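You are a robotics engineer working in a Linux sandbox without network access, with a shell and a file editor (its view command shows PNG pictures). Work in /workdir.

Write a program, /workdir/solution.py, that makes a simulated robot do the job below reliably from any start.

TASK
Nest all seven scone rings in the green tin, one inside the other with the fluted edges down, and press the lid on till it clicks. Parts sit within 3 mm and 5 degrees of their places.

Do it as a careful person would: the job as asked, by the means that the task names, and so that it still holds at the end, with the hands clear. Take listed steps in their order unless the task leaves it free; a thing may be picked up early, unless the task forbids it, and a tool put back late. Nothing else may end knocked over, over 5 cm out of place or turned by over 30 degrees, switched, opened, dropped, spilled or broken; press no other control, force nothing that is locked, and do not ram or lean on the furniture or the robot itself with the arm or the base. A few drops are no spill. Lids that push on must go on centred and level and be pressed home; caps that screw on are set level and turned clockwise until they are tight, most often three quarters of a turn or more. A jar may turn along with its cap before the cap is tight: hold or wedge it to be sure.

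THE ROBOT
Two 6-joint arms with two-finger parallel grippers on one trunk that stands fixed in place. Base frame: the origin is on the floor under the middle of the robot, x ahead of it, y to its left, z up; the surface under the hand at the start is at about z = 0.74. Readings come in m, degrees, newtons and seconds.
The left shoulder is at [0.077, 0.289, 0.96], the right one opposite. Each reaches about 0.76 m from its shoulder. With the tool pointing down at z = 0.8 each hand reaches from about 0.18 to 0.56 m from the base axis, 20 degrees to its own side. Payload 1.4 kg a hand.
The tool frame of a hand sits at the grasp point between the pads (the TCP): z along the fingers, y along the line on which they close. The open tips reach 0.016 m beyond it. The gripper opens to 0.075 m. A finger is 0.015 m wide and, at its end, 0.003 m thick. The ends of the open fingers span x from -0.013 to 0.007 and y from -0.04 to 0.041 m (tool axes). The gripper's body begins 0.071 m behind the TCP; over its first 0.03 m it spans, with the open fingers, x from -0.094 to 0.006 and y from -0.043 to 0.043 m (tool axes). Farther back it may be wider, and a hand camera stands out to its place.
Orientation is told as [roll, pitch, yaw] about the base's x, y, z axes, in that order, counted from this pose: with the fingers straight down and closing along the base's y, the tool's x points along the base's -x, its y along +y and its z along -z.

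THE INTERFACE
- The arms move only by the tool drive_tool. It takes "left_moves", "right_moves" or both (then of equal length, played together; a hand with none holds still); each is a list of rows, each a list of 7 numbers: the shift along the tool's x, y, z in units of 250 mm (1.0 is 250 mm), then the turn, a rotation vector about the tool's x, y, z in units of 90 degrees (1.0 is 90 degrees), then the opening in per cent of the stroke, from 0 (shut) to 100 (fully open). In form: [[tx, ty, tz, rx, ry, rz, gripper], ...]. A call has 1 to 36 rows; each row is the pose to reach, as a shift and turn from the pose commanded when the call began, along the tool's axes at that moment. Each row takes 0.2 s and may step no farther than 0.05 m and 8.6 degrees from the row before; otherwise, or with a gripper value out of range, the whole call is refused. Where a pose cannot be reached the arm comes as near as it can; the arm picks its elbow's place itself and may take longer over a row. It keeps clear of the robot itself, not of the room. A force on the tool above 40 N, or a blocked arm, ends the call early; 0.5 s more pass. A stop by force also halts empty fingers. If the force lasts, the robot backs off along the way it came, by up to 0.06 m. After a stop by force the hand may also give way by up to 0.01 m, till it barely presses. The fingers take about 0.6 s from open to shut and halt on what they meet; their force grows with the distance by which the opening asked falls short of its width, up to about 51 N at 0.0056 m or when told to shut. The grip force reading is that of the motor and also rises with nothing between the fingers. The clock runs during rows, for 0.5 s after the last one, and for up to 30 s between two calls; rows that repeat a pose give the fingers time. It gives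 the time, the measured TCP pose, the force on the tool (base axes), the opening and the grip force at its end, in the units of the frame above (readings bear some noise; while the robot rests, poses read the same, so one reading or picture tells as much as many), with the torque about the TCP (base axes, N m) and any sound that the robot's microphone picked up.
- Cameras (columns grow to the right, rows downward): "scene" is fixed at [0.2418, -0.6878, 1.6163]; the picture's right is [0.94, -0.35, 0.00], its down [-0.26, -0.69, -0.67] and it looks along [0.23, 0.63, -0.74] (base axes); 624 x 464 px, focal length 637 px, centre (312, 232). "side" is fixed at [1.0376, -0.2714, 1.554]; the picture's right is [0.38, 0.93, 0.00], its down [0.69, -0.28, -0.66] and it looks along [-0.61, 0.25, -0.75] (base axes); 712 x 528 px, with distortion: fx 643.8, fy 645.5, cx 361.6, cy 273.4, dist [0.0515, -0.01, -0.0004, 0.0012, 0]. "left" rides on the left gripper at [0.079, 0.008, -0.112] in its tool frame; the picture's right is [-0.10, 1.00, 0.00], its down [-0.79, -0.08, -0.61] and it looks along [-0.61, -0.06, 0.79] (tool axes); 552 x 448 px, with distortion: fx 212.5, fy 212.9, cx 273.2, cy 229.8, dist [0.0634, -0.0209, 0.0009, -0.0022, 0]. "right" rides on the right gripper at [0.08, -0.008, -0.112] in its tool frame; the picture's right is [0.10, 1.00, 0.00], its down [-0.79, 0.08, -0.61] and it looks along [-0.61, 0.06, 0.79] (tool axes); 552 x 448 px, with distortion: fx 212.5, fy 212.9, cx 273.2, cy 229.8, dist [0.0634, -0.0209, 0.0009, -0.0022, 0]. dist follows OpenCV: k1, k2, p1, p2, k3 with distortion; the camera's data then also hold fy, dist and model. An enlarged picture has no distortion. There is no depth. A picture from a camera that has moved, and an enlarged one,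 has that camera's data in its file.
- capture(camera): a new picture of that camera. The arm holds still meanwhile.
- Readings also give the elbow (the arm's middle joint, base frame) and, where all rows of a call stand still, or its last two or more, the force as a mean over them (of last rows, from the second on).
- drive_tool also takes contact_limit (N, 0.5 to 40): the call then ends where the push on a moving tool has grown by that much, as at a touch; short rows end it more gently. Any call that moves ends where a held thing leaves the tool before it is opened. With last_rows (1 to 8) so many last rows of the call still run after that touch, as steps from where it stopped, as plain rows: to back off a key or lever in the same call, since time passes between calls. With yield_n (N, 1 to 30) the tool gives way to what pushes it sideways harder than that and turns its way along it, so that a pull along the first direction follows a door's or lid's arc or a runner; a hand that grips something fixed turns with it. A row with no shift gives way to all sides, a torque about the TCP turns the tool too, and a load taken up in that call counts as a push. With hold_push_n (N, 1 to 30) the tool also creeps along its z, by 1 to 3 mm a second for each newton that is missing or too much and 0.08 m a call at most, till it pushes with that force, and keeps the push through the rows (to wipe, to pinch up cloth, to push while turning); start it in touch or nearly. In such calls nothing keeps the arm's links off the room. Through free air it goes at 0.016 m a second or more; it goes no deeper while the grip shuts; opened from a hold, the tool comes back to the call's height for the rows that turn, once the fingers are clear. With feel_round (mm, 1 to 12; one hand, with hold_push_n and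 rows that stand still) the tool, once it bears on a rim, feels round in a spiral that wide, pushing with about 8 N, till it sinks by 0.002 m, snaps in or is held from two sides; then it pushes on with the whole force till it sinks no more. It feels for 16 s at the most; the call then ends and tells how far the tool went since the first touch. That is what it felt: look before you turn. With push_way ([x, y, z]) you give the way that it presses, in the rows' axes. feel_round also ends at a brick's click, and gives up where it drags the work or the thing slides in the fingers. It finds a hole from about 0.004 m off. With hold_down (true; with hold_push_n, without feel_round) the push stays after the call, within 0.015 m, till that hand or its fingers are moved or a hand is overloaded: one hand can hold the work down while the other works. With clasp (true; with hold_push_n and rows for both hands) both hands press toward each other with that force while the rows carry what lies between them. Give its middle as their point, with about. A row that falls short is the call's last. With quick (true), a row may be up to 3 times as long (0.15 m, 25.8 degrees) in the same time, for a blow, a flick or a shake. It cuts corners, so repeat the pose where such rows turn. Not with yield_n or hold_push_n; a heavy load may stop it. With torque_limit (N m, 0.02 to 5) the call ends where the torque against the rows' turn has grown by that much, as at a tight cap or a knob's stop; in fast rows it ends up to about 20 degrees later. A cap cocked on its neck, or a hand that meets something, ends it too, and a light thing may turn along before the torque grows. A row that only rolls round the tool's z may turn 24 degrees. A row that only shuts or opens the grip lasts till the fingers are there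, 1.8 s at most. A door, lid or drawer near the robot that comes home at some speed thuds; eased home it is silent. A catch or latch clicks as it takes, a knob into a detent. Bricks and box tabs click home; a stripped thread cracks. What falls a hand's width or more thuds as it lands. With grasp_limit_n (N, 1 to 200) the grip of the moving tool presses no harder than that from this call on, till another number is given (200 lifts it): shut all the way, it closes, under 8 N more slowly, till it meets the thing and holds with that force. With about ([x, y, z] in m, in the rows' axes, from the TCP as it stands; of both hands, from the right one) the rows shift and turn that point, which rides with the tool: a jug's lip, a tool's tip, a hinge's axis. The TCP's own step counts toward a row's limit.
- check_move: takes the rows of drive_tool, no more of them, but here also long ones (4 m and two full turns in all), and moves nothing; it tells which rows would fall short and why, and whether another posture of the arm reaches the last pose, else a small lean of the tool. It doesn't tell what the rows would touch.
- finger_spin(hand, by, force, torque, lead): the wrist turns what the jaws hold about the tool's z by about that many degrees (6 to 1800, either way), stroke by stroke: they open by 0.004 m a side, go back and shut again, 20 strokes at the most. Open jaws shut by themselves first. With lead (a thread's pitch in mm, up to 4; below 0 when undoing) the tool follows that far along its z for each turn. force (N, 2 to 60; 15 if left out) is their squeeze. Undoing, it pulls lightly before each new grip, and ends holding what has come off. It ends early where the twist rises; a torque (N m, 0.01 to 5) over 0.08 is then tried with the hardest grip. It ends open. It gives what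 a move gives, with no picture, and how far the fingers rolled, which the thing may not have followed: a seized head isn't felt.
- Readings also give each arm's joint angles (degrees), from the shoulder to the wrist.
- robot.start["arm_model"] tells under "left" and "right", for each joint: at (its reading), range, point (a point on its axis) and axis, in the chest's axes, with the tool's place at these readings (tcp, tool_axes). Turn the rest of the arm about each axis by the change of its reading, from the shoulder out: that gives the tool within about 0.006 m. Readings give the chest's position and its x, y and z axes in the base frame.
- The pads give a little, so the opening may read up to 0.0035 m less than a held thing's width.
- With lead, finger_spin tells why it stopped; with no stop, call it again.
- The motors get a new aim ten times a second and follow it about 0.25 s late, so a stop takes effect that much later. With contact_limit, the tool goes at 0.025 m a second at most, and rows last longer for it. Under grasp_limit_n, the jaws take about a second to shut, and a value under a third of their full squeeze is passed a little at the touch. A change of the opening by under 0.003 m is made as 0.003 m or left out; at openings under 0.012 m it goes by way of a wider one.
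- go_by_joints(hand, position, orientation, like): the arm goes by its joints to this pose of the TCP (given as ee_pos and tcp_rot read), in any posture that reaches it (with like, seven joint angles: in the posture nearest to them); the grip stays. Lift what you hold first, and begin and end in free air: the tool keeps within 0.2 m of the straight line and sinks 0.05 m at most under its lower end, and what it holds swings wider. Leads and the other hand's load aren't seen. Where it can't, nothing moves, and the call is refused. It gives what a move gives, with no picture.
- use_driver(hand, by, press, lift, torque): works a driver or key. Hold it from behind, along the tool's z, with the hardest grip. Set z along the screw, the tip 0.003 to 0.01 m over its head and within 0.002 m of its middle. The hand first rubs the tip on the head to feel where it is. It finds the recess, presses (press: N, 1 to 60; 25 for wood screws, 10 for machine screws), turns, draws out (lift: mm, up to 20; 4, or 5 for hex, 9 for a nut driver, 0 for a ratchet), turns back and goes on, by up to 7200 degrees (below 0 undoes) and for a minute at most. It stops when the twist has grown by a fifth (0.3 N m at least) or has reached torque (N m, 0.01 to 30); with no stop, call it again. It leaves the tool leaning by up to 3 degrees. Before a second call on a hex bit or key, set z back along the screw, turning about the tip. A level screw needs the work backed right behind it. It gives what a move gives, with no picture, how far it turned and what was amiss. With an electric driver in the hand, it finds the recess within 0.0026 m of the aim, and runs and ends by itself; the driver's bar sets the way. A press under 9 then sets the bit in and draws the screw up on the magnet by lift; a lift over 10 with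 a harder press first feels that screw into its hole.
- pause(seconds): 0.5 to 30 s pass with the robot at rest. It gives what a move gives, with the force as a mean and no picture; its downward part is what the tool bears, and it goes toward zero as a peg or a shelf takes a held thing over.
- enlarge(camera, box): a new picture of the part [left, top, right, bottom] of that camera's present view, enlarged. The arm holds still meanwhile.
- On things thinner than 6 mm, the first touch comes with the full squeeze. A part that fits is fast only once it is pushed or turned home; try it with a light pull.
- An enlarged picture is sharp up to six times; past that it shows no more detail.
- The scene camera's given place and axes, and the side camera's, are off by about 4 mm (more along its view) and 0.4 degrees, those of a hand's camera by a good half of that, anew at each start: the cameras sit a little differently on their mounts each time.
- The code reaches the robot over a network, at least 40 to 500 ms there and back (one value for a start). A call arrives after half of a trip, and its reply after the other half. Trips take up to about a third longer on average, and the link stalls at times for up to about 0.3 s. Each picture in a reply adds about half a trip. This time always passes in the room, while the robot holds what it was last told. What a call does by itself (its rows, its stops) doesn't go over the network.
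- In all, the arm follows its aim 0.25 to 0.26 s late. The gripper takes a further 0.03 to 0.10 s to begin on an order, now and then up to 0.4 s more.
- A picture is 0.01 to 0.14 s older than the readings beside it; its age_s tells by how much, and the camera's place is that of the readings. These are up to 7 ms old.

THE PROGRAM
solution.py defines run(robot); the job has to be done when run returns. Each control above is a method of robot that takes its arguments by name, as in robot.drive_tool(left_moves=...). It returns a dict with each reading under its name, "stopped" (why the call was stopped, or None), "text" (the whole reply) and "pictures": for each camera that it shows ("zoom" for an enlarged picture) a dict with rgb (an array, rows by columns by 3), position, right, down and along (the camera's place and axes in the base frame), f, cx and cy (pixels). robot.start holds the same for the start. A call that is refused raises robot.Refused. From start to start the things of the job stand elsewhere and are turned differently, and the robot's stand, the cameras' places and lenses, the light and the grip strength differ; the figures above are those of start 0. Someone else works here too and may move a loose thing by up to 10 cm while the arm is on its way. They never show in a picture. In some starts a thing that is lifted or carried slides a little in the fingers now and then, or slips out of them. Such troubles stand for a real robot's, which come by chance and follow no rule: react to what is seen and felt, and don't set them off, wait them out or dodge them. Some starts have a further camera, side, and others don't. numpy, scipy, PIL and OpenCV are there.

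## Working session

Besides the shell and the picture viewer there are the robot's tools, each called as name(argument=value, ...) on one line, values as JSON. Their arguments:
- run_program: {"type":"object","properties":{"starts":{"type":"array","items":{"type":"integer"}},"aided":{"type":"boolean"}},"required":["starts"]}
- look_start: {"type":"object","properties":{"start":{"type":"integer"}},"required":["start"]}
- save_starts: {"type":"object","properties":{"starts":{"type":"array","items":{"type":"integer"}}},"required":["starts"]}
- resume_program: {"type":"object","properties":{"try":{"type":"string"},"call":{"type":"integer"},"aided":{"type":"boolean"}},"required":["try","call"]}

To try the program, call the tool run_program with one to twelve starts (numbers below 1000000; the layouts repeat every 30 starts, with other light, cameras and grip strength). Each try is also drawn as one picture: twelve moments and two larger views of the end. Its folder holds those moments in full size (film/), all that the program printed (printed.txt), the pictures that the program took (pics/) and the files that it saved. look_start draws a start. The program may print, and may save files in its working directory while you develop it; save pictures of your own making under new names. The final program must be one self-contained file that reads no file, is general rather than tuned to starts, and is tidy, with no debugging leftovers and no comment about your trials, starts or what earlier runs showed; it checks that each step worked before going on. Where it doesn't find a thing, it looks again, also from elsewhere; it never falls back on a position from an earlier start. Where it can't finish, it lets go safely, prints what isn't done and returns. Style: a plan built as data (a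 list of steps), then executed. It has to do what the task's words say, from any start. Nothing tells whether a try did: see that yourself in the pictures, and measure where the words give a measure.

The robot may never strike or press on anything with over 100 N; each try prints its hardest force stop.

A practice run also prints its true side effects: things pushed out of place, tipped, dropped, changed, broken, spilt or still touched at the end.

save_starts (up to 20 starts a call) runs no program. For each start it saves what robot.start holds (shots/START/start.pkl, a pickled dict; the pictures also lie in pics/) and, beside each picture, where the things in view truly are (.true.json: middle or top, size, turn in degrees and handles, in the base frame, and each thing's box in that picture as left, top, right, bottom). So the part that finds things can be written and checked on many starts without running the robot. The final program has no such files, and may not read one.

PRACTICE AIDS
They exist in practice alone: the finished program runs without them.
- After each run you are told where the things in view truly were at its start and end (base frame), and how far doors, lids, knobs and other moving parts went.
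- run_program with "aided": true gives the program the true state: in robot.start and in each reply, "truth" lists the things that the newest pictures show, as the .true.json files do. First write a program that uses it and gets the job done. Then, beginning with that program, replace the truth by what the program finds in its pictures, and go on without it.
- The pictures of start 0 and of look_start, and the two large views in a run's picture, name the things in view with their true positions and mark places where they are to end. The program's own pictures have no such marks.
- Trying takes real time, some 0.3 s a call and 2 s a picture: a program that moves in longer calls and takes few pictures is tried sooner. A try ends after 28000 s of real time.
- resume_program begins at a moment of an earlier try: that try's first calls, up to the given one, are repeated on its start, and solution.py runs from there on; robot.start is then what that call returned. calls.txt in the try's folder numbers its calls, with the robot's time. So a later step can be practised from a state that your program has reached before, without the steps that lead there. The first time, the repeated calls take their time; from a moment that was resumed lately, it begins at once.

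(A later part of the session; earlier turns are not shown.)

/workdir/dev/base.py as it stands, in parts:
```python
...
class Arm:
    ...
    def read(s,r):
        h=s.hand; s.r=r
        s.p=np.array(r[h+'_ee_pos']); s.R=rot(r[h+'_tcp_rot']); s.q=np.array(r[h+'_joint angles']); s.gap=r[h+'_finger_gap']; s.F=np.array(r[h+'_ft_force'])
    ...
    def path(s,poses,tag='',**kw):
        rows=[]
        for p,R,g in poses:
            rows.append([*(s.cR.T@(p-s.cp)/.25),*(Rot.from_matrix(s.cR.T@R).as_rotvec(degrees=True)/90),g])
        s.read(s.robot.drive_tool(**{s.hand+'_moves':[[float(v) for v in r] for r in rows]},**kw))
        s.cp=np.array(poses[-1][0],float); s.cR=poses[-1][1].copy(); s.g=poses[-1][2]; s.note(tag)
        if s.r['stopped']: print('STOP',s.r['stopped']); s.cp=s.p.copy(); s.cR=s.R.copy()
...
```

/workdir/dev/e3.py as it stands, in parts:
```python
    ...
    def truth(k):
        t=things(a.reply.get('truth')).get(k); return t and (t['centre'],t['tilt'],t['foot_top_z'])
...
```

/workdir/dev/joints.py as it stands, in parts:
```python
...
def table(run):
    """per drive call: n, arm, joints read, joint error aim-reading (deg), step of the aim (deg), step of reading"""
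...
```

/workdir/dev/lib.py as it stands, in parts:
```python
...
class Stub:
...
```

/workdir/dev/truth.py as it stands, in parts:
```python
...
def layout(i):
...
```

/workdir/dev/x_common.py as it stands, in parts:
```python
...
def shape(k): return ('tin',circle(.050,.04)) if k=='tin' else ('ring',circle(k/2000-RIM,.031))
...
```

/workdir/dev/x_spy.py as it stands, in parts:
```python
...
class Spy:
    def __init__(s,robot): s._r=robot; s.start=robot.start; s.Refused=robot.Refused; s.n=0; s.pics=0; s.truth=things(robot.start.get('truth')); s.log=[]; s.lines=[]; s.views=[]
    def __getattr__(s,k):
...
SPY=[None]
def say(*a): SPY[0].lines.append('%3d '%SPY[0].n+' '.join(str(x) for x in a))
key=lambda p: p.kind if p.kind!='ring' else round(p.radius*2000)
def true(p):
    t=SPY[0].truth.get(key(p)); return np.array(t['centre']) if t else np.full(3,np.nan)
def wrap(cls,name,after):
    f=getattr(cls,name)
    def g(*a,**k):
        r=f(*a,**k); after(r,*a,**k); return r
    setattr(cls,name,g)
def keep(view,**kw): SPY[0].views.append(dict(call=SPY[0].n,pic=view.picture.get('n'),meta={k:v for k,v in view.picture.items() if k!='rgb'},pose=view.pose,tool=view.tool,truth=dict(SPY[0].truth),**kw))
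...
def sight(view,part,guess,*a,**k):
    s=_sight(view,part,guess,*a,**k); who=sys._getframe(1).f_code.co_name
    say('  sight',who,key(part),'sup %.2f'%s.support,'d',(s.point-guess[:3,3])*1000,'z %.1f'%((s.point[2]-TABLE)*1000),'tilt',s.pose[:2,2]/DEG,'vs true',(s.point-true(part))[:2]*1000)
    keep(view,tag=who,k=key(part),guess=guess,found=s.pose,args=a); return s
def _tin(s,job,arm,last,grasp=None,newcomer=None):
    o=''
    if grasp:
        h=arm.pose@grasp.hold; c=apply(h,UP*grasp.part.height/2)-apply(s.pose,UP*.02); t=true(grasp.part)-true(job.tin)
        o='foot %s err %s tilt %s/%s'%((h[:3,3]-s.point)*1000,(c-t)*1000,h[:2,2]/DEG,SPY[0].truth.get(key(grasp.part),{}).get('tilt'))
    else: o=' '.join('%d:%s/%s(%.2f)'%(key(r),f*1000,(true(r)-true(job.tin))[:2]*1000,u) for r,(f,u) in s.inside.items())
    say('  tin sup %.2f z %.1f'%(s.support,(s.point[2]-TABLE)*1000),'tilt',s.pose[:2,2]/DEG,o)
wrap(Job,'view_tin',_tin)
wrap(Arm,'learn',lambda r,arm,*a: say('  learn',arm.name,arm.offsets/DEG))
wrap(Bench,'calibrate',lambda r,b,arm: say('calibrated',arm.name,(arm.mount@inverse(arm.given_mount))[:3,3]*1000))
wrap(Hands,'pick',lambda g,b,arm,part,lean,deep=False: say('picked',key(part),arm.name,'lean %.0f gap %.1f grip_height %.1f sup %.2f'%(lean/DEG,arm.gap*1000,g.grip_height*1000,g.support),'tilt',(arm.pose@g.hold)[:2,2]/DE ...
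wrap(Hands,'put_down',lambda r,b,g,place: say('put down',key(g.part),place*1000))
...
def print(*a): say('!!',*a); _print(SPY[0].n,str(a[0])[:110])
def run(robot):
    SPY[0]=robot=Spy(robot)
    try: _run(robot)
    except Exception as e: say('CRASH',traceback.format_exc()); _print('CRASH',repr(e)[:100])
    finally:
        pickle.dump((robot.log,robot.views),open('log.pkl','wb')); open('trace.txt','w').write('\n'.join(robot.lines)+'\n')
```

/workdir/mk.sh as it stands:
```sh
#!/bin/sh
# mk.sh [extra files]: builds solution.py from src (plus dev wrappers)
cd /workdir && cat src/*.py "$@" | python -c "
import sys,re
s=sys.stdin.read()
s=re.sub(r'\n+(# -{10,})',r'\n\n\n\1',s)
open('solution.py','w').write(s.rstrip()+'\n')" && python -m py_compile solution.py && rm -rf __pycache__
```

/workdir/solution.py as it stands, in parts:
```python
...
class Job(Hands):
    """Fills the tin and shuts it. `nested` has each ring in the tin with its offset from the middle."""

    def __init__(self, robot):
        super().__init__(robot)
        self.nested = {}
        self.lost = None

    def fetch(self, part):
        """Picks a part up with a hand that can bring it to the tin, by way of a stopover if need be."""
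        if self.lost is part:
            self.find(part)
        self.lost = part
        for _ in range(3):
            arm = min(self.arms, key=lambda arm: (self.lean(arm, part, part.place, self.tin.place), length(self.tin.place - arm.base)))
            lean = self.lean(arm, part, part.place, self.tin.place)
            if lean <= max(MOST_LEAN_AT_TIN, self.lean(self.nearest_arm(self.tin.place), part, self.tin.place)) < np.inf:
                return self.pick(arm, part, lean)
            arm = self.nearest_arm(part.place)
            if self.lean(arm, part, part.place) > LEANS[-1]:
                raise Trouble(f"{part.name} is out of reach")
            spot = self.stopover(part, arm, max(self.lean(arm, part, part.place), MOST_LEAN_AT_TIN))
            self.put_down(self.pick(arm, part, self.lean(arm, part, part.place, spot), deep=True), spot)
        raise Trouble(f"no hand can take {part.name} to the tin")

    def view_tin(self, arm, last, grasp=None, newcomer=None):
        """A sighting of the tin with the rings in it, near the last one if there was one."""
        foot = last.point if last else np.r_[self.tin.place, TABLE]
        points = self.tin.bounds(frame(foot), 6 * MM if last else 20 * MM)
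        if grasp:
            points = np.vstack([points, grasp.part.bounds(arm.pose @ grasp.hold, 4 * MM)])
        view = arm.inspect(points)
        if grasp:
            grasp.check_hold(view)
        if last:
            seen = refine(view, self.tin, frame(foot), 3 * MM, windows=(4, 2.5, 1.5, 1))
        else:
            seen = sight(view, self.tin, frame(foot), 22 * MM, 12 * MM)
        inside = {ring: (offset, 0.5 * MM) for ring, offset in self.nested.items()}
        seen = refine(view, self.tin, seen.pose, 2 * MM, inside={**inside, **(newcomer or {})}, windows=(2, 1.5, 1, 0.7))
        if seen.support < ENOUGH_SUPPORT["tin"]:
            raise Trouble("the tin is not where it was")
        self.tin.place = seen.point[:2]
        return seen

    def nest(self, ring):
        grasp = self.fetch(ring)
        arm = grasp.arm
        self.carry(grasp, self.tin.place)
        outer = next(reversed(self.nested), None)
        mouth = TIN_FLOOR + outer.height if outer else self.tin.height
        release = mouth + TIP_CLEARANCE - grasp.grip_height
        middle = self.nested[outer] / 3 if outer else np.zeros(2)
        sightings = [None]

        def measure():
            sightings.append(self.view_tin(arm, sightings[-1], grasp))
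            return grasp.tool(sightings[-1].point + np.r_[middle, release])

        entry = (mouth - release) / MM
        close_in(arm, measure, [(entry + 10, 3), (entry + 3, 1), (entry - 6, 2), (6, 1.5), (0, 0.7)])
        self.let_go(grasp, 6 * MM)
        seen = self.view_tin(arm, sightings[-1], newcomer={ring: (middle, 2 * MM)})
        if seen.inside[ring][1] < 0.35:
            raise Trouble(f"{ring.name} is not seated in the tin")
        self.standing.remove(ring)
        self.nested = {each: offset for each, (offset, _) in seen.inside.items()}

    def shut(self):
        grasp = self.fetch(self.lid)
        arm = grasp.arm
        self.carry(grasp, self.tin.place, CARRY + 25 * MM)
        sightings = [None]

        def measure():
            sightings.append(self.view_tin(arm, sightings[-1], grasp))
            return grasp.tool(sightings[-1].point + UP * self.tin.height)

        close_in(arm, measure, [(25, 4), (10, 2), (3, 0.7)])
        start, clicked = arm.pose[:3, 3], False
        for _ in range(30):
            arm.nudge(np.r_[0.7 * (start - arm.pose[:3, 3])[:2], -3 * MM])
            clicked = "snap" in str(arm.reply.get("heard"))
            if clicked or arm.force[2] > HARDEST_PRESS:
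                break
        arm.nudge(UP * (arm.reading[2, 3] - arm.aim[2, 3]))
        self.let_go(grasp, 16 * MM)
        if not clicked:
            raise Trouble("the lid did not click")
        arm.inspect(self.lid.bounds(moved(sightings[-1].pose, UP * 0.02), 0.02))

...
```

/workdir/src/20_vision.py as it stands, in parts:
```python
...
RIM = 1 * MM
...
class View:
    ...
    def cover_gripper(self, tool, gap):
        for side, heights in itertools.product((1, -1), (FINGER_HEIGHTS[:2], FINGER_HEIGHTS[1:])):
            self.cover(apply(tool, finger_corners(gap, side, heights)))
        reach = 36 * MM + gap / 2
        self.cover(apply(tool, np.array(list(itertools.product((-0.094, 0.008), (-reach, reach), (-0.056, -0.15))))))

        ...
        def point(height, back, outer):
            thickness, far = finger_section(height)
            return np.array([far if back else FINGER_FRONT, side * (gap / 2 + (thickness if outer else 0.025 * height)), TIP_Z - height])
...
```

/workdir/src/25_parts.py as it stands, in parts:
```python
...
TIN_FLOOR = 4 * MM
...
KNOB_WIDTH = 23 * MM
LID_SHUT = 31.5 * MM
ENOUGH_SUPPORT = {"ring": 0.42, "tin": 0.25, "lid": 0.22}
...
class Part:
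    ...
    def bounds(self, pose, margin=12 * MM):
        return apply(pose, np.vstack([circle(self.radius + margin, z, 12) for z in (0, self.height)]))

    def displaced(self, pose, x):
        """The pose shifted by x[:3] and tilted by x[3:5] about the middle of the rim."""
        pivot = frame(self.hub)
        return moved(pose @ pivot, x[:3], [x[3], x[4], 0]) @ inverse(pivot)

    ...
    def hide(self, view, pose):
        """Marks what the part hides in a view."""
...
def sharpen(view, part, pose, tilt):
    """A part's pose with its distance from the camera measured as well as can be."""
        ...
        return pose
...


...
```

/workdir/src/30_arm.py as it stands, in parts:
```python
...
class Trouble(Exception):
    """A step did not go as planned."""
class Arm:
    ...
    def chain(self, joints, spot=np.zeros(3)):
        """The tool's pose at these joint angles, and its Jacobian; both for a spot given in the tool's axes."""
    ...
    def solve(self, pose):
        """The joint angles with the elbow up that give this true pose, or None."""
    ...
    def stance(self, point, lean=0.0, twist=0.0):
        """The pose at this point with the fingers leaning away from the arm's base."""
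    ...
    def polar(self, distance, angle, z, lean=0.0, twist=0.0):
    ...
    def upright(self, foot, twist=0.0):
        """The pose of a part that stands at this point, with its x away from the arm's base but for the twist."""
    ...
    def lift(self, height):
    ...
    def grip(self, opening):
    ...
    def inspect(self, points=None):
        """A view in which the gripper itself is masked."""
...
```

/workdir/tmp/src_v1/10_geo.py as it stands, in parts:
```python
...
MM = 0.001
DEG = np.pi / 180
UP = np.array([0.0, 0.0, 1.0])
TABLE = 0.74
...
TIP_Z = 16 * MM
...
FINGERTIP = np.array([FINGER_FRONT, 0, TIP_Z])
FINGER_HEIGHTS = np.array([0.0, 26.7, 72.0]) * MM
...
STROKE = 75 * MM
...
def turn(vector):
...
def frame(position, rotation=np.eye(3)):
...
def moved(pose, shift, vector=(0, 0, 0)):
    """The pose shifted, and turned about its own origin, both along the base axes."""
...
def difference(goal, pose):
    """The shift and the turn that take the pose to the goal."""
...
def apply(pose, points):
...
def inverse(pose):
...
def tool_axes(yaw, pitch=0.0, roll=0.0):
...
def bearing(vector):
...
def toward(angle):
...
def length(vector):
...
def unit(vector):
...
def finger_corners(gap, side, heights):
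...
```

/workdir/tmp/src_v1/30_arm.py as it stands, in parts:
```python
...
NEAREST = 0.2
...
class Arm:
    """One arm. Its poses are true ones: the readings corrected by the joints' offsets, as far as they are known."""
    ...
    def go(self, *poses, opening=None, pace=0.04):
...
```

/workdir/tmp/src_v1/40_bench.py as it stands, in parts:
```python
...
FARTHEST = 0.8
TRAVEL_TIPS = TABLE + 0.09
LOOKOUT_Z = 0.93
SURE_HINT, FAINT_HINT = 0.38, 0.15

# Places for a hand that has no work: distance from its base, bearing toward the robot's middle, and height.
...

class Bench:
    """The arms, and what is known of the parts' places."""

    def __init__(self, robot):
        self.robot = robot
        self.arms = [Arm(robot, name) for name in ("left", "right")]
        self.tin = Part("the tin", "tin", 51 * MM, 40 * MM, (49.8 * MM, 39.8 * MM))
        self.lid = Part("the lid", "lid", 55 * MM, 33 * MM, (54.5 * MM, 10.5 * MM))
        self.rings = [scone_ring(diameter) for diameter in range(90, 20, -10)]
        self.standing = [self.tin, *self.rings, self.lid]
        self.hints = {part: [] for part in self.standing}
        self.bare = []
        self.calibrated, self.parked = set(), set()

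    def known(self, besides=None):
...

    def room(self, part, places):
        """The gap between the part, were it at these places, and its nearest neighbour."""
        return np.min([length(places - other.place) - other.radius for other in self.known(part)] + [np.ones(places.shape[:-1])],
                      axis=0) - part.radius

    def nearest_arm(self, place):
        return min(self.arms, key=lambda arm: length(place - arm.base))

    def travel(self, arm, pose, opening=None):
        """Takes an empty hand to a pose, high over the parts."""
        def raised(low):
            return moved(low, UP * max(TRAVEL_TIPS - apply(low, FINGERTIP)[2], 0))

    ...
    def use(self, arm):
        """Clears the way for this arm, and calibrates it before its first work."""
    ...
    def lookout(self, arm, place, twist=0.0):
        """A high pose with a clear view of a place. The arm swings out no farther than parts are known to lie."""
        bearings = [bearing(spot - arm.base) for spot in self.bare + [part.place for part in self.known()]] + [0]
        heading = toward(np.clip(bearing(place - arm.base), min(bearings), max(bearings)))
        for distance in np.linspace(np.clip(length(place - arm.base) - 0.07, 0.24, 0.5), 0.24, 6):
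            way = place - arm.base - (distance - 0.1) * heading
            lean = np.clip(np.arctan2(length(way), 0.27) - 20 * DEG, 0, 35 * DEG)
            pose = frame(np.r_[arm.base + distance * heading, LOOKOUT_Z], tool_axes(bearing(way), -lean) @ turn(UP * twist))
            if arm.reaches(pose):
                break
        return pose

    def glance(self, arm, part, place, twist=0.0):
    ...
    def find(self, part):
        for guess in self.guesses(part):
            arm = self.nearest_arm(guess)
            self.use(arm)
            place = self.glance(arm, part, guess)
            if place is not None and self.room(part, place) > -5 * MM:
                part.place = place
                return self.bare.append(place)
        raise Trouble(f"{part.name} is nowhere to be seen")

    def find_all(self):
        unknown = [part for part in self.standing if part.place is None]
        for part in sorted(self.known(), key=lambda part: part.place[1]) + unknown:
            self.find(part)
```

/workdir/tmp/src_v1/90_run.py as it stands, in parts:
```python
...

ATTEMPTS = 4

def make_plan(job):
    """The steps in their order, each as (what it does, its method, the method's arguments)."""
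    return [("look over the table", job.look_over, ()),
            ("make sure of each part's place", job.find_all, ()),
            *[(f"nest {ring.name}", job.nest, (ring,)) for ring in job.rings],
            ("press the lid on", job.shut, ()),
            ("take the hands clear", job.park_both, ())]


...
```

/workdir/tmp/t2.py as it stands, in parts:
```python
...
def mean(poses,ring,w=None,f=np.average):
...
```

```bash
cd /workdir && python - <<'E'
def sub(f,a,b):
    s=open(f).read(); assert a in s,(f,a); open(f,'w').write(s.replace(a,b))
f='src/40_bench.py'
sub(f,'''        self.calibrated, self.parked = set(), set()
''','''        self.calibrated, self.parked, self.lost = set(), set(), set()
''')
sub(f,'''    def room(self, part, places):
        """The gap between the part, were it at these places, and its nearest neighbour."""
        return np.min([length(places - other.place) - other.radius for other in self.known(part)] + [np.ones(places.shape[:-1])],
                      axis=0) - part.radius
''','''    def room(self, part, places):
        """The gap between the part, were it at these places, and its nearest neighbour."""
        gaps = [length(places - other.place) - other.radius - part.radius for other in self.known(part)]
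        return np.min(gaps + [np.ones(places.shape[:-1])], axis=0)

    def free_spots(self, part):
        """Places with room for the part, where other parts have shown that there is bare table."""
        hull = cv2.convexHull(np.float32(self.bare))
        spots = np.array([spot for spot in itertools.product(np.arange(0.2, 0.75, 0.01), np.arange(-0.7, 0.7, 0.01))
                          if cv2.pointPolygonTest(hull, spot, True) > -0.02])
        return spots[self.room(part, spots) > 15 * MM]
''')
sub(f,'''        heading = toward(np.clip(bearing(place - arm.base), min(bearings), max(bearings)))
        for distance in np.linspace(np.clip(length(place - arm.base) - 0.07, 0.24, 0.5), 0.24, 6):
            way = place - arm.base - (distance - 0.1) * heading
            lean = np.clip(np.arctan2(length(way), 0.27) - 20 * DEG, 0, 35 * DEG)
            pose = frame(np.r_[arm.base + distance * heading, LOOKOUT_Z], tool_axes(bearing(way), -lean) @ turn(UP * twist))
            if arm.reaches(pose):
                break
        return pose
''','''        heading = np.clip(bearing(place - arm.base), min(bearings), max(bearings))
        for distance in np.linspace(np.clip(length(place - arm.base) - 0.07, 0.24, 0.5), 0.24, 6):
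            pose = facing(arm, distance, heading, place) @ frame([0, 0, 0], turn(UP * twist))
            if arm.reaches(pose):
                break
        return pose

    def post(self, arm, place):
        """Sets an idle hand to watch a place from aside, clear of a hand that works there. Tells whether it could."""
        distance = np.clip(length(place - arm.base) - WATCHING_DISTANCE - 0.02, NEAREST, 0.45)
        for heading in np.linspace(bearing(place - arm.base), 0, 6):
            pose = facing(arm, distance, heading, place)
            if length(pose[:2, 3] - place) > WATCHING_DISTANCE and arm.reaches(pose):
                self.travel(arm, pose, 0)
                return True
        return False
''')
sub(f,'''class Bench:''','''def facing(arm, distance, heading, place):
    """The high pose, so far from the arm's base on this heading, in which the hand's camera faces a place."""
    way = place - arm.base - (distance - 0.1) * toward(heading)
    lean = np.clip(np.arctan2(length(way), 0.27) - 20 * DEG, 0, 35 * DEG)
    return frame(np.r_[arm.base + distance * toward(heading), LOOKOUT_Z], tool_axes(bearing(way), -lean))


class Bench:''')
sub(f,'LOOKOUT_Z = 0.93\n','LOOKOUT_Z = 0.93\nWATCHING_DISTANCE = 0.19\n')
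sub(f,'''                part.place = place
                return self.bare.append(place)''','''                part.place = place
                self.lost.discard(part)
                return self.bare.append(place)''')
sub(f,'''            self.find(part)
''' if False else '''        for part in sorted(self.known(), key=lambda part: part.place[1]) + unknown:
            self.find(part)''','''        for part in sorted(self.known(), key=lambda part: part.place[1]) + unknown:
            self.find(part)
        for arm in set(self.arms) - self.calibrated:
            self.use(arm)

    def find_lost(self):
        for part in self.standing:
            if part in self.lost:
                self.find(part)

    def follow(self, arm, part, twist=0.0):
        """Where a standing part's foot is, each time from a new picture."""
        foot, reach, rise = np.r_[part.place, TABLE], 22 * MM, 12 * MM
        while True:
            view = arm.inspect(part.bounds(frame(foot), reach))
            seen = sight(view, part, arm.upright(foot, twist), reach, rise)
            if seen.support < ENOUGH_SUPPORT[part.kind]:
                raise Trouble(f"{part.name} is no longer where it was")
            foot, reach, rise = sharpen(view, part, seen.pose, 0.8 * DEG)[:3, 3], 10 * MM, 4 * MM
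            part.place = foot[:2]
            yield foot''')
E
cat > src/50_hands.py <<'E'
# --------------------------------------------------------------------------------------------- handling the parts

CARRY = 58 * MM
WIDEST_ACROSS = 62 * MM
LEANS = np.arange(12, 52, 2) * DEG
LEAST_LID_LEAN = 20 * DEG
TWISTS = np.array([0, -20, 20, -40, 40]) * DEG
HOOK_DEPTH, HOOK_RADIUS = 12 * MM, 24 * MM


class Grasp:
    """One way to take a part: a lid by its knob, a narrow ring across, anything wider by its wall on the given side.

    `hold` is the part's pose in the tool's frame.
    """

    def __init__(self, arm, part, lean, side, deep=False):
        self.arm, self.part, self.lean, self.unseen = arm, part, lean, 0
        by_wall = part.kind != "lid" and 2 * part.radius > WIDEST_ACROSS
        if part.kind == "lid":
            self.width, self.opening, waist, tips = KNOB_WIDTH, 45 * MM, 26 * MM, 16 * MM
        else:
            self.width = 2 * RIM if by_wall else 2 * part.radius
            self.opening = self.width + (14 if by_wall else 12) * MM
            waist, tips = part.rim[1], part.height - (12 if deep else 8 if by_wall else 7) * MM
        axes = tool_axes(0, -lean)
        front, back = (finger_corners(0, 1, FINGER_HEIGHTS[:2])[corners] @ axes.T for corners in ([0, 4], [0, 2, 6]))
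        middle = np.mean([np.interp(front[0, 2] + waist - tips, edge[:, 2], edge[:, 0]) for edge in (front, back)])
        self.hold = self.meant = inverse(frame([-middle, side * part.rim[0] * by_wall, tips - front[0, 2]], axes))

    @property
    def pose(self):
        return self.arm.pose @ self.hold

    @property
    def middle(self):
        """The part's middle in the tool's frame."""
        return apply(self.hold, UP * self.part.height / 2)

    @property
    def grip_height(self):
        """How far over the part's foot the lowest fingertip is."""
        return apply(inverse(self.hold), FINGERTIP)[2]

    def tool(self, foot, twist=0.0):
        """The tool's pose that has the part upright at this point."""
        return self.arm.upright(foot, twist) @ inverse(self.hold)

    def closed_on_it(self):
        return max(self.width - 4.5 * MM, 0.2 * MM) < self.arm.gap < self.width + 2 * MM

    def track(self, view):
        """Measures anew how the part hangs in the fingers, and masks it in the view."""
        part, body, enough = self.part, view.tool @ self.hold, ENOUGH_SUPPORT[self.part.kind]
        seen = refine(view, part, body, 2 * MM, 2 * DEG)
        if seen.support < enough:
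            seen = sight(view, part, body, 10 * MM, 6 * MM, 4 * DEG)
        self.unseen = self.unseen + 1 if seen.support < 0.8 * enough else 0
        if not self.unseen:
            change = difference(sharpen(view, part, seen.pose, 2 * DEG) @ frame(part.hub), body @ frame(part.hub))
            slid = length(change[:3]) > 3 * MM or length(change[3:]) > 3 * DEG
            self.hold = inverse(view.tool) @ part.displaced(body, change if slid else change / 2)
        drift = difference(self.hold @ frame(part.hub), self.meant @ frame(part.hub))
        if not self.closed_on_it() or self.unseen > 3 or length(drift[:3]) > 9 * MM or length(drift[3:]) > 12 * DEG:
            raise Trouble(f"{part.name} has slipped")
        part.hide(view, view.tool @ self.hold)


def close_in(arm, goals, stages, point=FINGERTIP):
    """Steers down onto ever newly measured goals, through (height over it, sideways tolerance) stages in mm."""
    goal = next(goals)
    for height, tolerance in np.array(stages) * MM:
        held_up = 0.0
        for leniency in np.linspace(1, 2.2, 7):
            arm.steer(moved(arm.pose, -UP * held_up) if held_up else moved(goal, UP * height), point)
            goal = next(goals)
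            miss = apply(arm.pose, point) - apply(goal, point) - UP * height
            if held_up and miss[2] > 3.5 * MM:
                raise Trouble(f"something is in the {arm.name} hand's way")
            held_up = miss[2] * (miss[2] > 3.5 * MM)
            if not held_up and length(miss[:2]) < tolerance * leniency and abs(miss[2]) < (tolerance + MM) * leniency:
                break
        else:
            raise Trouble(f"the {arm.name} hand does not settle where it should")
    return goal


class Hands(Bench):
    """Picks parts up, puts them down and draws them nearer."""

    def __init__(self, robot):
        super().__init__(robot)
        self.held = None
        self.ranges = np.array([self.range(lean) for lean in LEANS])

    def range(self, lean):
        """How far from its base an arm can work with this lean."""
        arm, near, far = self.arms[0], 0.35, FARTHEST
        while far - near > 2 * MM:
            middle = (near + far) / 2
            fits = all(arm.reaches(arm.polar(middle, 0, TABLE + z, lean)) for z in (0.035, 0.11))
            near, far = (middle, far) if fits else (near, middle)
        return near - 3 * MM

    def lean(self, arm, part, *places):
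        """The least lean with which the arm handles the part at all these places; a right angle if there is none."""
        distance = np.max(np.broadcast_arrays(*[length(place - arm.base) for place in places]), axis=0)
        lean = np.r_[LEANS, 90 * DEG][np.searchsorted(self.ranges, distance)]
        return np.maximum(lean, LEAST_LID_LEAN * (part is self.lid))

    def pick(self, arm, part, lean, deep=False):
        self.use(arm)
        foot = np.r_[part.place, TABLE]

        def merit(choice):
            grasp, twist = choice
            tool = grasp.tool(foot, twist)
            fingers = apply(tool, np.outer([-1, 1], [0, grasp.opening / 2, 0]))[:, :2]
            room = self.room(part, fingers).min() + part.radius
            return arm.reaches(tool) and arm.reaches(moved(tool, UP * 0.07)), min(room, 16 * MM) - abs(twist) / DEG * 0.05 * MM

        grasps = [Grasp(arm, part, lean, side, deep) for side in (arm.side, -arm.side)]
        grasp, twist = max(itertools.product(grasps, TWISTS), key=merit)
        depth = (part.height - grasp.grip_height) / MM
        self.lost.add(part)
        self.travel(arm, grasp.tool(foot + UP * (depth + 40) * MM, twist), grasp.opening)
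        goals = (grasp.tool(foot, twist) for foot in self.follow(arm, part, twist))
        goal = close_in(arm, goals, [(depth + 22, 6), (depth + 6, 2), (3, 3), (0, 1.5)])
        hold = inverse(arm.pose) @ goal @ grasp.hold
        grasp.hold, self.held = moved(hold, [0, grasp.hold[1, 3] - hold[1, 3], 0]), grasp
        arm.grip(0)
        if not grasp.closed_on_it():
            raise Trouble(f"the fingers missed {part.name}")
        arm.lift(CARRY)
        grasp.track(arm.inspect(part.bounds(grasp.pose)))
        return grasp

    def carry(self, grasp, place, height=CARRY):
        if grasp.pose[2, 3] < TABLE + CARRY - 8 * MM:
            grasp.arm.lift(TABLE + CARRY - grasp.pose[2, 3])
        grasp.arm.go(grasp.tool(np.r_[place, TABLE + height]), pace=0.03)

    def let_go(self, grasp, wider):
        """Opens the fingers by so much and lifts them clear."""
        grasp.arm.grip(grasp.arm.gap + wider)
        self.held = None
        grasp.arm.lift(grasp.part.height - grasp.grip_height + 22 * MM)

    def put_down(self, grasp, place):
        self.carry(grasp, place)
        grasp.part.place = place
        for height in (20 * MM, 4 * MM, -6 * MM):
            grasp.arm.steer(grasp.tool(np.r_[place, TABLE + height]), grasp.middle)
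        self.let_go(grasp, 10 * MM)
        self.lost.discard(grasp.part)

    def best_spot(self, arm, part, most_lean, cost):
        """Of the free spots that the arm reaches, the one with the least cost(spots); roomy and near ones go first."""
        spots = self.free_spots(part)
        spots = spots[(self.lean(arm, part, spots) <= most_lean) & (length(spots - arm.base) > 0.33)]
        if not len(spots):
            raise Trouble(f"there is no room to put {part.name} down")
        bother = length(spots - part.place) / 0.2 - np.minimum(self.room(part, spots), 0.04) / (12 * MM)
        return spots[np.argmin(cost(spots) + bother)]

    def shift(self, part, cost):
        """Moves a part to the free spot with the least cost(spots)."""
        arm = self.nearest_arm(part.place)
        if self.lean(arm, part, part.place) > (40 * DEG if part.kind != "lid" and part.radius > HOOK_RADIUS else LEANS[-1]):
            self.pull(arm, part)
        spot = self.best_spot(arm, part, max(self.lean(arm, part, part.place), 30 * DEG), cost)
        self.put_down(self.pick(arm, part, self.lean(arm, part, part.place, spot), deep=True), spot)

    def pull(self, arm, part):
        """Hooks the shut fingers into a part that is too far off to be picked up, and draws it nearer."""
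        self.use(arm)
        ways = -toward(bearing(part.place - arm.base) + np.array([0, -12, 12, -24, 24, -36, 36]) * DEG).T
        pulls = ways * ((length(part.place - arm.base) - 0.6) / (ways @ ways[0]))[:, None]
        paths = part.place + np.linspace(0.2, 1, 9)[:, None, None] * pulls
        pull = pulls[np.minimum(self.room(part, paths).min(0), 12 * MM).argmax()]
        inset = unit(pull) * max(part.radius - HOOK_RADIUS, 0)

        def hook(foot, lean):
            tip = arm.stance(foot + np.r_[inset, part.height - HOOK_DEPTH], lean)
            return tip @ frame(-UP * TIP_Z, turn(UP * arm.side * 90 * DEG))

        leans = [lean for lean in np.arange(30, 58, 2) * DEG
                 if all(arm.reaches(hook(np.r_[part.place - 5 * MM * ways[0], TABLE + z], lean)) for z in (0, 0.07))]
        if not leans or part.kind == "lid":
            raise Trouble(f"{part.name} is out of reach")
        self.lost.add(part)
        self.travel(arm, hook(np.r_[part.place, TABLE + 50 * MM], leans[0]), 0)
        goal = close_in(arm, (hook(foot, leans[0]) for foot in self.follow(arm, part)), [(34, 6), (20, 3), (0, 4)])
        for share in np.linspace(0, 1, 2 + int(length(pull) / 0.025))[1:]:
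            arm.steer(moved(goal, np.r_[share * pull, 0]))
        arm.lift(40 * MM)
        part.place = part.place + pull
        self.find(part)
E
cat > src/60_job.py <<'E'
# -------------------------------------------------------------------------------------------------------- the job

MOST_LEAN_AT_TIN = 24 * DEG
EASY_REACH = 0.32, 0.45
LONG_REACH = 0.5
TIP_CLEARANCE = 3.5 * MM
PRESSES = range(0, 45, 5)


class Job(Hands):
    """Fills the tin and shuts it. `nested` has each ring in the tin with its offset from the middle."""

    def __init__(self, robot):
        super().__init__(robot)
        self.nested = {}

    def awkwardness(self, places):
        """For a tin at these places: the stopovers that the parts would need, and how cramped or stretched the arms are."""
        reaches = [length(places - arm.base) for arm in self.arms]
        strains = [np.abs(own - np.clip(own, *EASY_REACH)) / 0.04 + np.clip((0.4 - other) / 0.1, 0, 0.5)
                   for own, other in (reaches, reaches[::-1])]
        return sum(np.min([strain + (self.lean(arm, part, part.place) > MOST_LEAN_AT_TIN)
                           for arm, strain in zip(self.arms, strains)], axis=0) for part in self.known(self.tin))

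    def place_tin(self):
        """Moves the tin if the work is much easier elsewhere."""
        self.find_lost()
        for _ in range(2):
            spots = self.free_spots(self.tin)
            if not len(spots) or self.awkwardness(self.tin.place) < self.awkwardness(spots).min() + 3:
                return
            self.shift(self.tin, self.awkwardness)
            self.find(self.tin)

    def fetch(self, part):
        """Picks a part up with a hand that works well at the tin, after a stopover if need be."""
        self.find_lost()
        arms = sorted(self.arms, key=lambda arm: length(self.tin.place - arm.base))
        arms = arms[:1 + (length(self.tin.place - arms[1].base) < LONG_REACH)]

        def leans(places):
            return np.array([self.lean(arm, part, places, self.tin.place) for arm in arms])

        for _ in range(3):
            choice = leans(part.place).argmin()
            lean = leans(part.place)[choice]
            if lean <= min(max(MOST_LEAN_AT_TIN, leans(self.tin.place).min()), LEANS[-1]):
                return self.pick(arms[choice], part, lean)
            self.shift(part, lambda spots: leans(spots).min(0) / (4 * DEG))
        raise Trouble(f"no hand can take {part.name} to the tin")

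    def view_tin(self, view, last, newcomer=None):
        """A sighting of the tin with the rings in it, near the last one if there was one."""
        if last:
            seen = refine(view, self.tin, frame(last.point), 3 * MM, windows=(4, 2.5, 1.5, 1))
        else:
            seen = sight(view, self.tin, frame(np.r_[self.tin.place, TABLE]), 22 * MM, 12 * MM)
        inside = {ring: (offset, 0.5 * MM) for ring, offset in self.nested.items()}
        return refine(view, self.tin, seen.pose, 2 * MM, inside={**inside, **(newcomer or {})}, windows=(2, 1.5, 1, 0.7))

    def cross_check(self, watcher, grasp, eye, own, last):
        """Corrects the hold along its own camera's line of sight by a look from the side; returns that look's sighting."""
        part, tin = grasp.part, self.tin
        view = watcher.inspect(np.vstack([tin.bounds(own.pose, 18 * MM), part.bounds(grasp.pose, 18 * MM)]))
        last = last or self.view_tin(view, None)
        view.cover_gripper(moved(grasp.arm.pose, last.point - own.point), grasp.arm.gap)
        held = refine(view, part, moved(grasp.pose, last.point - own.point), 2 * MM, 0.5 * DEG, windows=(3, 2, 1.5, 1, 0.7))
        part.hide(view, held.pose)
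        side = self.view_tin(view, last)
        hubs = apply(grasp.pose, part.hub), apply(held.pose, part.hub)
        rays = unit(np.array([hubs[0] - eye, view.pose[:3, 3] - hubs[1]]))
        conflict = hubs[1] - apply(side.pose, tin.hub) - hubs[0] + apply(own.pose, tin.hub)
        shares = np.linalg.lstsq(rays.T, conflict, rcond=None)[0]
        clear = all(seen.support > 0.7 * ENOUGH_SUPPORT[each.kind] for each, seen in ((part, held), (tin, side)))
        if clear and length(conflict - shares @ rays) < 1.5 * MM and abs(shares[0]) < 4 * MM:
            grasp.hold = inverse(grasp.arm.pose) @ moved(grasp.pose, shares[0] * rays[0])
        return side if clear else None

    def goals(self, grasp, target):
        """The tool's pose that has the held part at `target` from the tin's foot, each time from new pictures."""
        arm, tin, own, side = grasp.arm, self.tin, None, None
        watcher = self.arms[arm is self.arms[0]]
        posted = self.post(watcher, tin.place)
        while True:
            around = tin.bounds(own.pose, 6 * MM) if own else tin.bounds(frame(np.r_[tin.place, TABLE]), 20 * MM)
            view = arm.inspect(np.vstack([around, grasp.part.bounds(grasp.pose, 4 * MM)]))
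            grasp.track(view)
            own = self.view_tin(view, own)
            if own.support < ENOUGH_SUPPORT["tin"]:
                self.lost.add(tin)
                raise Trouble("the tin is no longer where it was")
            tin.place = own.point[:2]
            if posted:
                side = self.cross_check(watcher, grasp, view.pose[:3, 3], own, side)
            yield grasp.tool(own.point + target)

    def seated(self, arm, ring):
        """Looks into the tin, and notes the ring as nested if it stands on the floor there."""
        view = arm.inspect(self.tin.bounds(frame(np.r_[self.tin.place, TABLE]), 15 * MM))
        seen = self.view_tin(view, None, {ring: (np.zeros(2), 2 * MM)})
        if seen.support < ENOUGH_SUPPORT["tin"] or seen.inside[ring][1] < 0.35:
            return False
        self.standing.remove(ring)
        self.nested = {each: offset for each, (offset, _) in seen.inside.items()}
        return True

    def nest(self, ring):
        if ring in self.lost:
            arm = self.nearest_arm(self.tin.place)
            self.use(arm)
            self.travel(arm, arm.stance(np.r_[self.tin.place, TRAVEL_TIPS], self.lean(arm, ring, self.tin.place)), STROKE)
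            if self.seated(arm, ring):
                return
        grasp = self.fetch(ring)
        self.carry(grasp, self.tin.place)
        outer = next(reversed(self.nested), None)
        mouth = TIN_FLOOR + outer.height if outer else self.tin.height
        release = mouth + TIP_CLEARANCE - grasp.grip_height
        middle = self.nested[outer] / 3 if outer else np.zeros(2)
        entry = (mouth - release) / MM
        stages = [(entry + 11, 3), (entry + 4, 1), (entry - 6, 2), (6, 1.5), (0, 0.7)]
        close_in(grasp.arm, self.goals(grasp, np.r_[middle, release]), stages, grasp.middle)
        self.let_go(grasp, 6 * MM)
        if not self.seated(grasp.arm, ring):
            raise Trouble(f"{ring.name} is not seated in the tin")

    def shut(self):
        grasp = self.fetch(self.lid)
        arm = grasp.arm
        self.carry(grasp, self.tin.place, CARRY + 25 * MM)
        goal = close_in(arm, self.goals(grasp, UP * self.tin.height), [(25, 4), (11, 2), (4, 0.7)], grasp.middle)
        home = moved(goal, UP * (LID_SHUT - self.tin.height))
        for push in PRESSES:
            arm.steer(home, grasp.middle, push)
            if "snap" in str(arm.reply.get("heard")):
                break
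        else:
            raise Trouble("the lid did not click")
        arm.steer(home, grasp.middle)
        self.let_go(grasp, 16 * MM)

    def back_off(self):
        """After trouble: stands what is still in the hand on a free spot."""
        grasp, self.held = self.held, None
        if grasp and grasp.closed_on_it():
            self.put_down(grasp, self.best_spot(grasp.arm, grasp.part, grasp.lean, lambda spots: 0))
            self.lost.add(grasp.part)
        elif grasp:
            self.let_go(grasp, 0)
E
python - <<'E'
s=open('/workdir/src/90_run.py').read()
s=s.replace('''            *[(f"nest''','''            ("stand the tin within easy reach", job.place_tin, ()),
            *[(f"nest''').replace('ATTEMPTS = 4','ATTEMPTS = 5')
open('/workdir/src/90_run.py','w').write(s)
s=open('/workdir/dev/x_spy.py').read()
a=s.index('def _tin('); b=s.index("wrap(Arm,'learn'")
s=s[:a]+'''def _seated(ok,job,arm,ring):
    say('seated',key(ring),ok,' '.join('%d:%s/%s'%(key(r),f*1000,(true(r)-true(job.tin))[:2]*1000) for r,f in job.nested.items()))
wrap(Job,'seated',_seated)
_view_tin=Job.view_tin
def view_tin(job,view,last,newcomer=None):
    s=_view_tin(job,view,last,newcomer); who=sys._getframe(1).f_code.co_name; job.last_tin=s
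    keep(view,tag='tin',who=who,k='tin',found=s.pose,sup=s.support,inside={key(r):v for r,v in s.inside.items()})
    g=job.held
    if g and who=='goals':
        Z=g.arm.upright(s.point)[:3,:3]; h=g.pose; c=apply(h,UP*g.part.height/2)-apply(s.pose,UP*.02); t=true(g.part)-true(job.tin)
        say('  tin sup %.2f z %.1f'%(s.support,(s.point[2]-TABLE)*1000),'mid',(apply(h,UP*g.part.height/2)-s.point-UP*g.part.height/2)@Z*1000,'err',(c-t)@Z*1000,'tilt',h[:3,2]@Z[:,:2]/DEG,SPY[0].truth.get(key(g.part),{}).get('tilt'),'F',g.arm.force)
        SPY[0].views[-1].update(hold=g.hold,held=key(g.part),Z=Z,err=(c-t)@Z*1000,mid=c@Z*1000)
    elif newcomer: say('  tin sup %.2f'%s.support,' '.join('%d(%.2f)'%(key(r),u) for r,(f,u) in s.inside.items()))
    return s
Job.view_tin=view_tin
_cross=Job.cross_check
def cross_check(job,watcher,g,eye,own,last):
    before=g.pose; r=_cross(job,watcher,g,eye,own,last); Z=g.arm.upright(own.point)[:3,:3]
    c=apply(g.pose,UP*g.part.height/2)-apply(own.pose,UP*.02); t=true(g.part)-true(job.tin)
    say('    cross',watcher.name,'tin %.2f'%job.last_tin.support,'held %.2f'%SPY[0].refined,'by',(g.pose-before)[:3,3]@Z*1000,'err',(c-t)@Z*1000)
    SPY[0].views[-1].update(held=key(g.part),hold=g.hold,Z=Z,err=(c-t)@Z*1000,mid=c@Z*1000,by=(g.pose-before)[:3,3]@Z*1000,own=own.pose,body=before,hand=g.arm.pose,handgap=g.arm.gap,eye=eye,side_held=SPY[0].refined_pose)
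    return r
Job.cross_check=cross_check
_refine=refine
def refine(view,part,*a,**k):
    s=_refine(view,part,*a,**k)
    if part.kind!='tin' or sys._getframe(1).f_code.co_name=='track': SPY[0].refined=s.support; SPY[0].refined_pose=s.pose
    return s
_track=Grasp.track
def track(g,view):
    h=g.hold
    try: _track(g,view)
    finally:
        d=difference(g.hold@frame(g.part.hub),h@frame(g.part.hub)); m=difference(g.hold@frame(g.part.hub),g.meant@frame(g.part.hub))
        if g.unseen or length(d[:3])>.002 or length(d[3:])>2*DEG or sys.exc_info()[0]: say('  TRACK',key(g.part),'sup %.2f'%SPY[0].refined,'unseen',g.unseen,'change',d[:3]*1000,d[3:]/DEG,'drift',m[:3]*1000,m[3:]/DEG,'gap %.1f'%(g.arm.gap*1000))
        keep(view,tag='track',k=key(g.part),found=view.tool@g.hold,guess=view.tool@h)
Grasp.track=track
_steer=Arm.steer
def steer(arm,goal,point=FINGERTIP,push=0.0):
    q=arm.joints; want=apply(goal,point)-apply(arm.pose,point); _steer(arm,goal,point,push); Z=arm.upright(goal[:3,3])[:3,:3]
    e=np.linalg.solve(arm.chain(arm.joints)[1],difference(arm.aim,arm.reading)); miss=(apply(arm.pose,point)-apply(goal,point))@Z*1000
    SPY[0].steers.append(dict(call=SPY[0].n,arm=arm.name,q=arm.joints,dq=arm.joints-q,e=e,want=want@Z*1000,miss=miss,push=push,held=JOB[0].held and key(JOB[0].held.part),r=length(goal[:2,3]-arm.base),who=sys._getframe(1).f_code.co_name))
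    if push: say('  press',push,'miss',miss,difference(arm.pose,goal)[3:]@Z/DEG,'F',arm.force@Z,arm.reply.get('heard'))
Arm.steer=steer
JOB=[None]
wrap(Job,'__init__',lambda r,job,robot: JOB.__setitem__(0,job))
wrap(Hands,'pull',lambda r,b,arm,part: say('pulled',key(part),part.place*1000))
wrap(Bench,'post',lambda r,b,arm,place: say('post',arm.name,r,arm.pose[:3,3]*1000,'tin',place*1000))
'''+s[b:]
s=s.replace("grip_height %.1f sup %.2f'%(lean/DEG,arm.gap*1000,g.grip_height*1000,g.support)","grip_height %.1f'%(lean/DEG,arm.gap*1000,g.grip_height*1000)")
s=s.replace("s.views=[]","s.views=[]; s.steers=[]").replace("open('trace.txt','w')","pickle.dump(robot.steers,open('steers.pkl','wb')); open('trace.txt','w')")
open('/workdir/dev/x_spy.py','w').write(s)
E
./mk.sh dev/x_spy.py && cat > tmp/lay2.py <<'E'
import sys; sys.path.insert(0,'dev')
from lib import *
for i in range(30):
    j=Job(Stub(i)); L=layout(i)
    for p in j.standing:
        v=L[p.kind if p.kind!='ring' else round(p.radius*2000)]; p.place=np.array(v['centre'] if isinstance(v,dict) else v)[:2]; j.bare.append(p.place)
    spots=j.free_spots(j.tin); arm=j.nearest_arm(j.tin.place); a0=j.awkwardness(j.tin.place); t0=j.tin.place; out=''
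    if a0>=j.awkwardness(spots).min()+3:
        j.tin.place=j.best_spot(arm,j.tin,max(j.lean(arm,j.tin,t0),30*DEG),j.awkwardness); out='-> %s aw %.1f room %.0f'%((j.tin.place*1000).round(),j.awkwardness(j.tin.place),j.room(j.tin,j.tin.place)*1000)
    print(i,(t0*1000).round(),'aw %.1f best %.1f'%(a0,j.awkwardness(spots).min()),out,'reach',[round(float(length(j.tin.place-a.base)),2) for a in j.arms])
print((j.ranges*1000).round())
E
python tmp/lay2.py
```

```text
0 [570. -84.] aw 22.8 best 2.3 -> [400.  40.] aw 2.3 room 20 reach [0.43, 0.48]
1 [539. -62.] aw 20.0 best 1.0 -> [340. -50.] aw 1.5 room 34 reach [0.45, 0.38]
2 [436. 119.] aw 4.0 best 2.9  reach [0.42, 0.56]
3 [ 463. -109.] aw 2.0 best 0.2  reach [0.57, 0.45]
4 [730. 188.] aw 45.8 best 0.0 -> [500. 330.] aw 0.0 room 41 reach [0.44, 0.77]
5 [460. -45.] aw 7.9 best 1.0 -> [360.  20.] aw 1.0 room 43 reach [0.41, 0.44]
6 [298. 147.] aw 8.4 best 1.0 -> [340. 120.] aw 1.0 room 55 reach [0.33, 0.5]
7 [527. -70.] aw 18.1 best 3.0 -> [ 460. -100.] aw 4.0 room 50 reach [0.57, 0.45]
8 [592. 326.] aw 18.5 best 2.0 -> [510. 300.] aw 2.0 room 62 reach [0.45, 0.75]
9 [503.  75.] aw 13.3 best 2.0 -> [390.   0.] aw 2.0 room 45 reach [0.45, 0.45]
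10 [ 480. -116.] aw 4.7 best 1.0 -> [360.  20.] aw 1.0 room 39 reach [0.41, 0.44]
11 [ 307. -120.] aw 5.9 best 0.0 -> [360. -30.] aw 0.0 room 63 reach [0.45, 0.4]
12 [432. 346.] aw 2.0 best 2.0  reach [0.37, 0.75]
13 [ 372. -196.] aw 4.0 best 1.7  reach [0.59, 0.33]
14 [ 577. -123.] aw 21.3 best 2.0 -> [420. -70.] aw 2.0 room 21 reach [0.52, 0.43]
15 [495. -60.] aw 13.4 best 1.5 -> [400.  10.] aw 1.5 room 19 reach [0.45, 0.46]
16 [ 509. -146.] aw 8.0 best 2.6 -> [ 480. -150.] aw 3.0 room 63 reach [0.62, 0.45]
17 [ 597. -140.] aw 24.1 best 2.0 -> [ 500. -100.] aw 8.7 room 19 reach [0.59, 0.48]
18 [459. -91.] aw 5.1 best 3.4  reach [0.56, 0.45]
19 [ 367. -121.] aw 4.0 best 3.6  reach [0.52, 0.36]
20 [293.  62.] aw 2.5 best 2.0  reach [0.33, 0.43]
21 [519. 114.] aw 11.1 best 2.0 -> [480. 140.] aw 2.0 room 29 reach [0.45, 0.61]
22 [509. 192.] aw 4.3 best 0.1 -> [490. 190.] aw 2.0 room 88 reach [0.44, 0.65]
23 [ 582. -127.] aw 21.0 best 1.0 -> [ 490. -180.] aw 1.0 room 16 reach [0.64, 0.45]
24 [484. 195.] aw 5.0 best 3.4  reach [0.44, 0.65]
25 [458. -15.] aw 9.8 best 1.0 -> [390.   0.] aw 1.0 room 40 reach [0.45, 0.45]
26 [514. -80.] aw 12.9 best 0.0 -> [330.   0.] aw 0.0 room 41 reach [0.4, 0.4]
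27 [450. -65.] aw 4.1 best 1.5  reach [0.53, 0.46]
28 [316. 404.] aw 9.7 best 1.0 -> [320. 510.] aw 1.0 room 33 reach [0.33, 0.85]
29 [480. -76.] aw 9.2 best 1.0 -> [360.  40.] aw 1.4 room 33 reach [0.4, 0.45]
[516. 525. 533. 542. 551. 560. 568. 577. 586. 595. 604. 612. 621. 630. 637. 646. 655. 662. 670. 677.]
```

```bash
cd /workdir && python - <<'E'
def sub(f,a,b):
    s=open(f).read(); assert a in s,(f,a); open(f,'w').write(s.replace(a,b))
f='src/60_job.py'
sub(f,'EASY_REACH = 0.32, 0.45','EASY_REACH = 0.28, 0.45')
sub(f,'''        if grasp and grasp.closed_on_it():
''','''        if grasp and grasp.closed_on_it():
            self.use(grasp.arm)
''')
E
./mk.sh dev/x_spy.py
```

```text
(no output)
```

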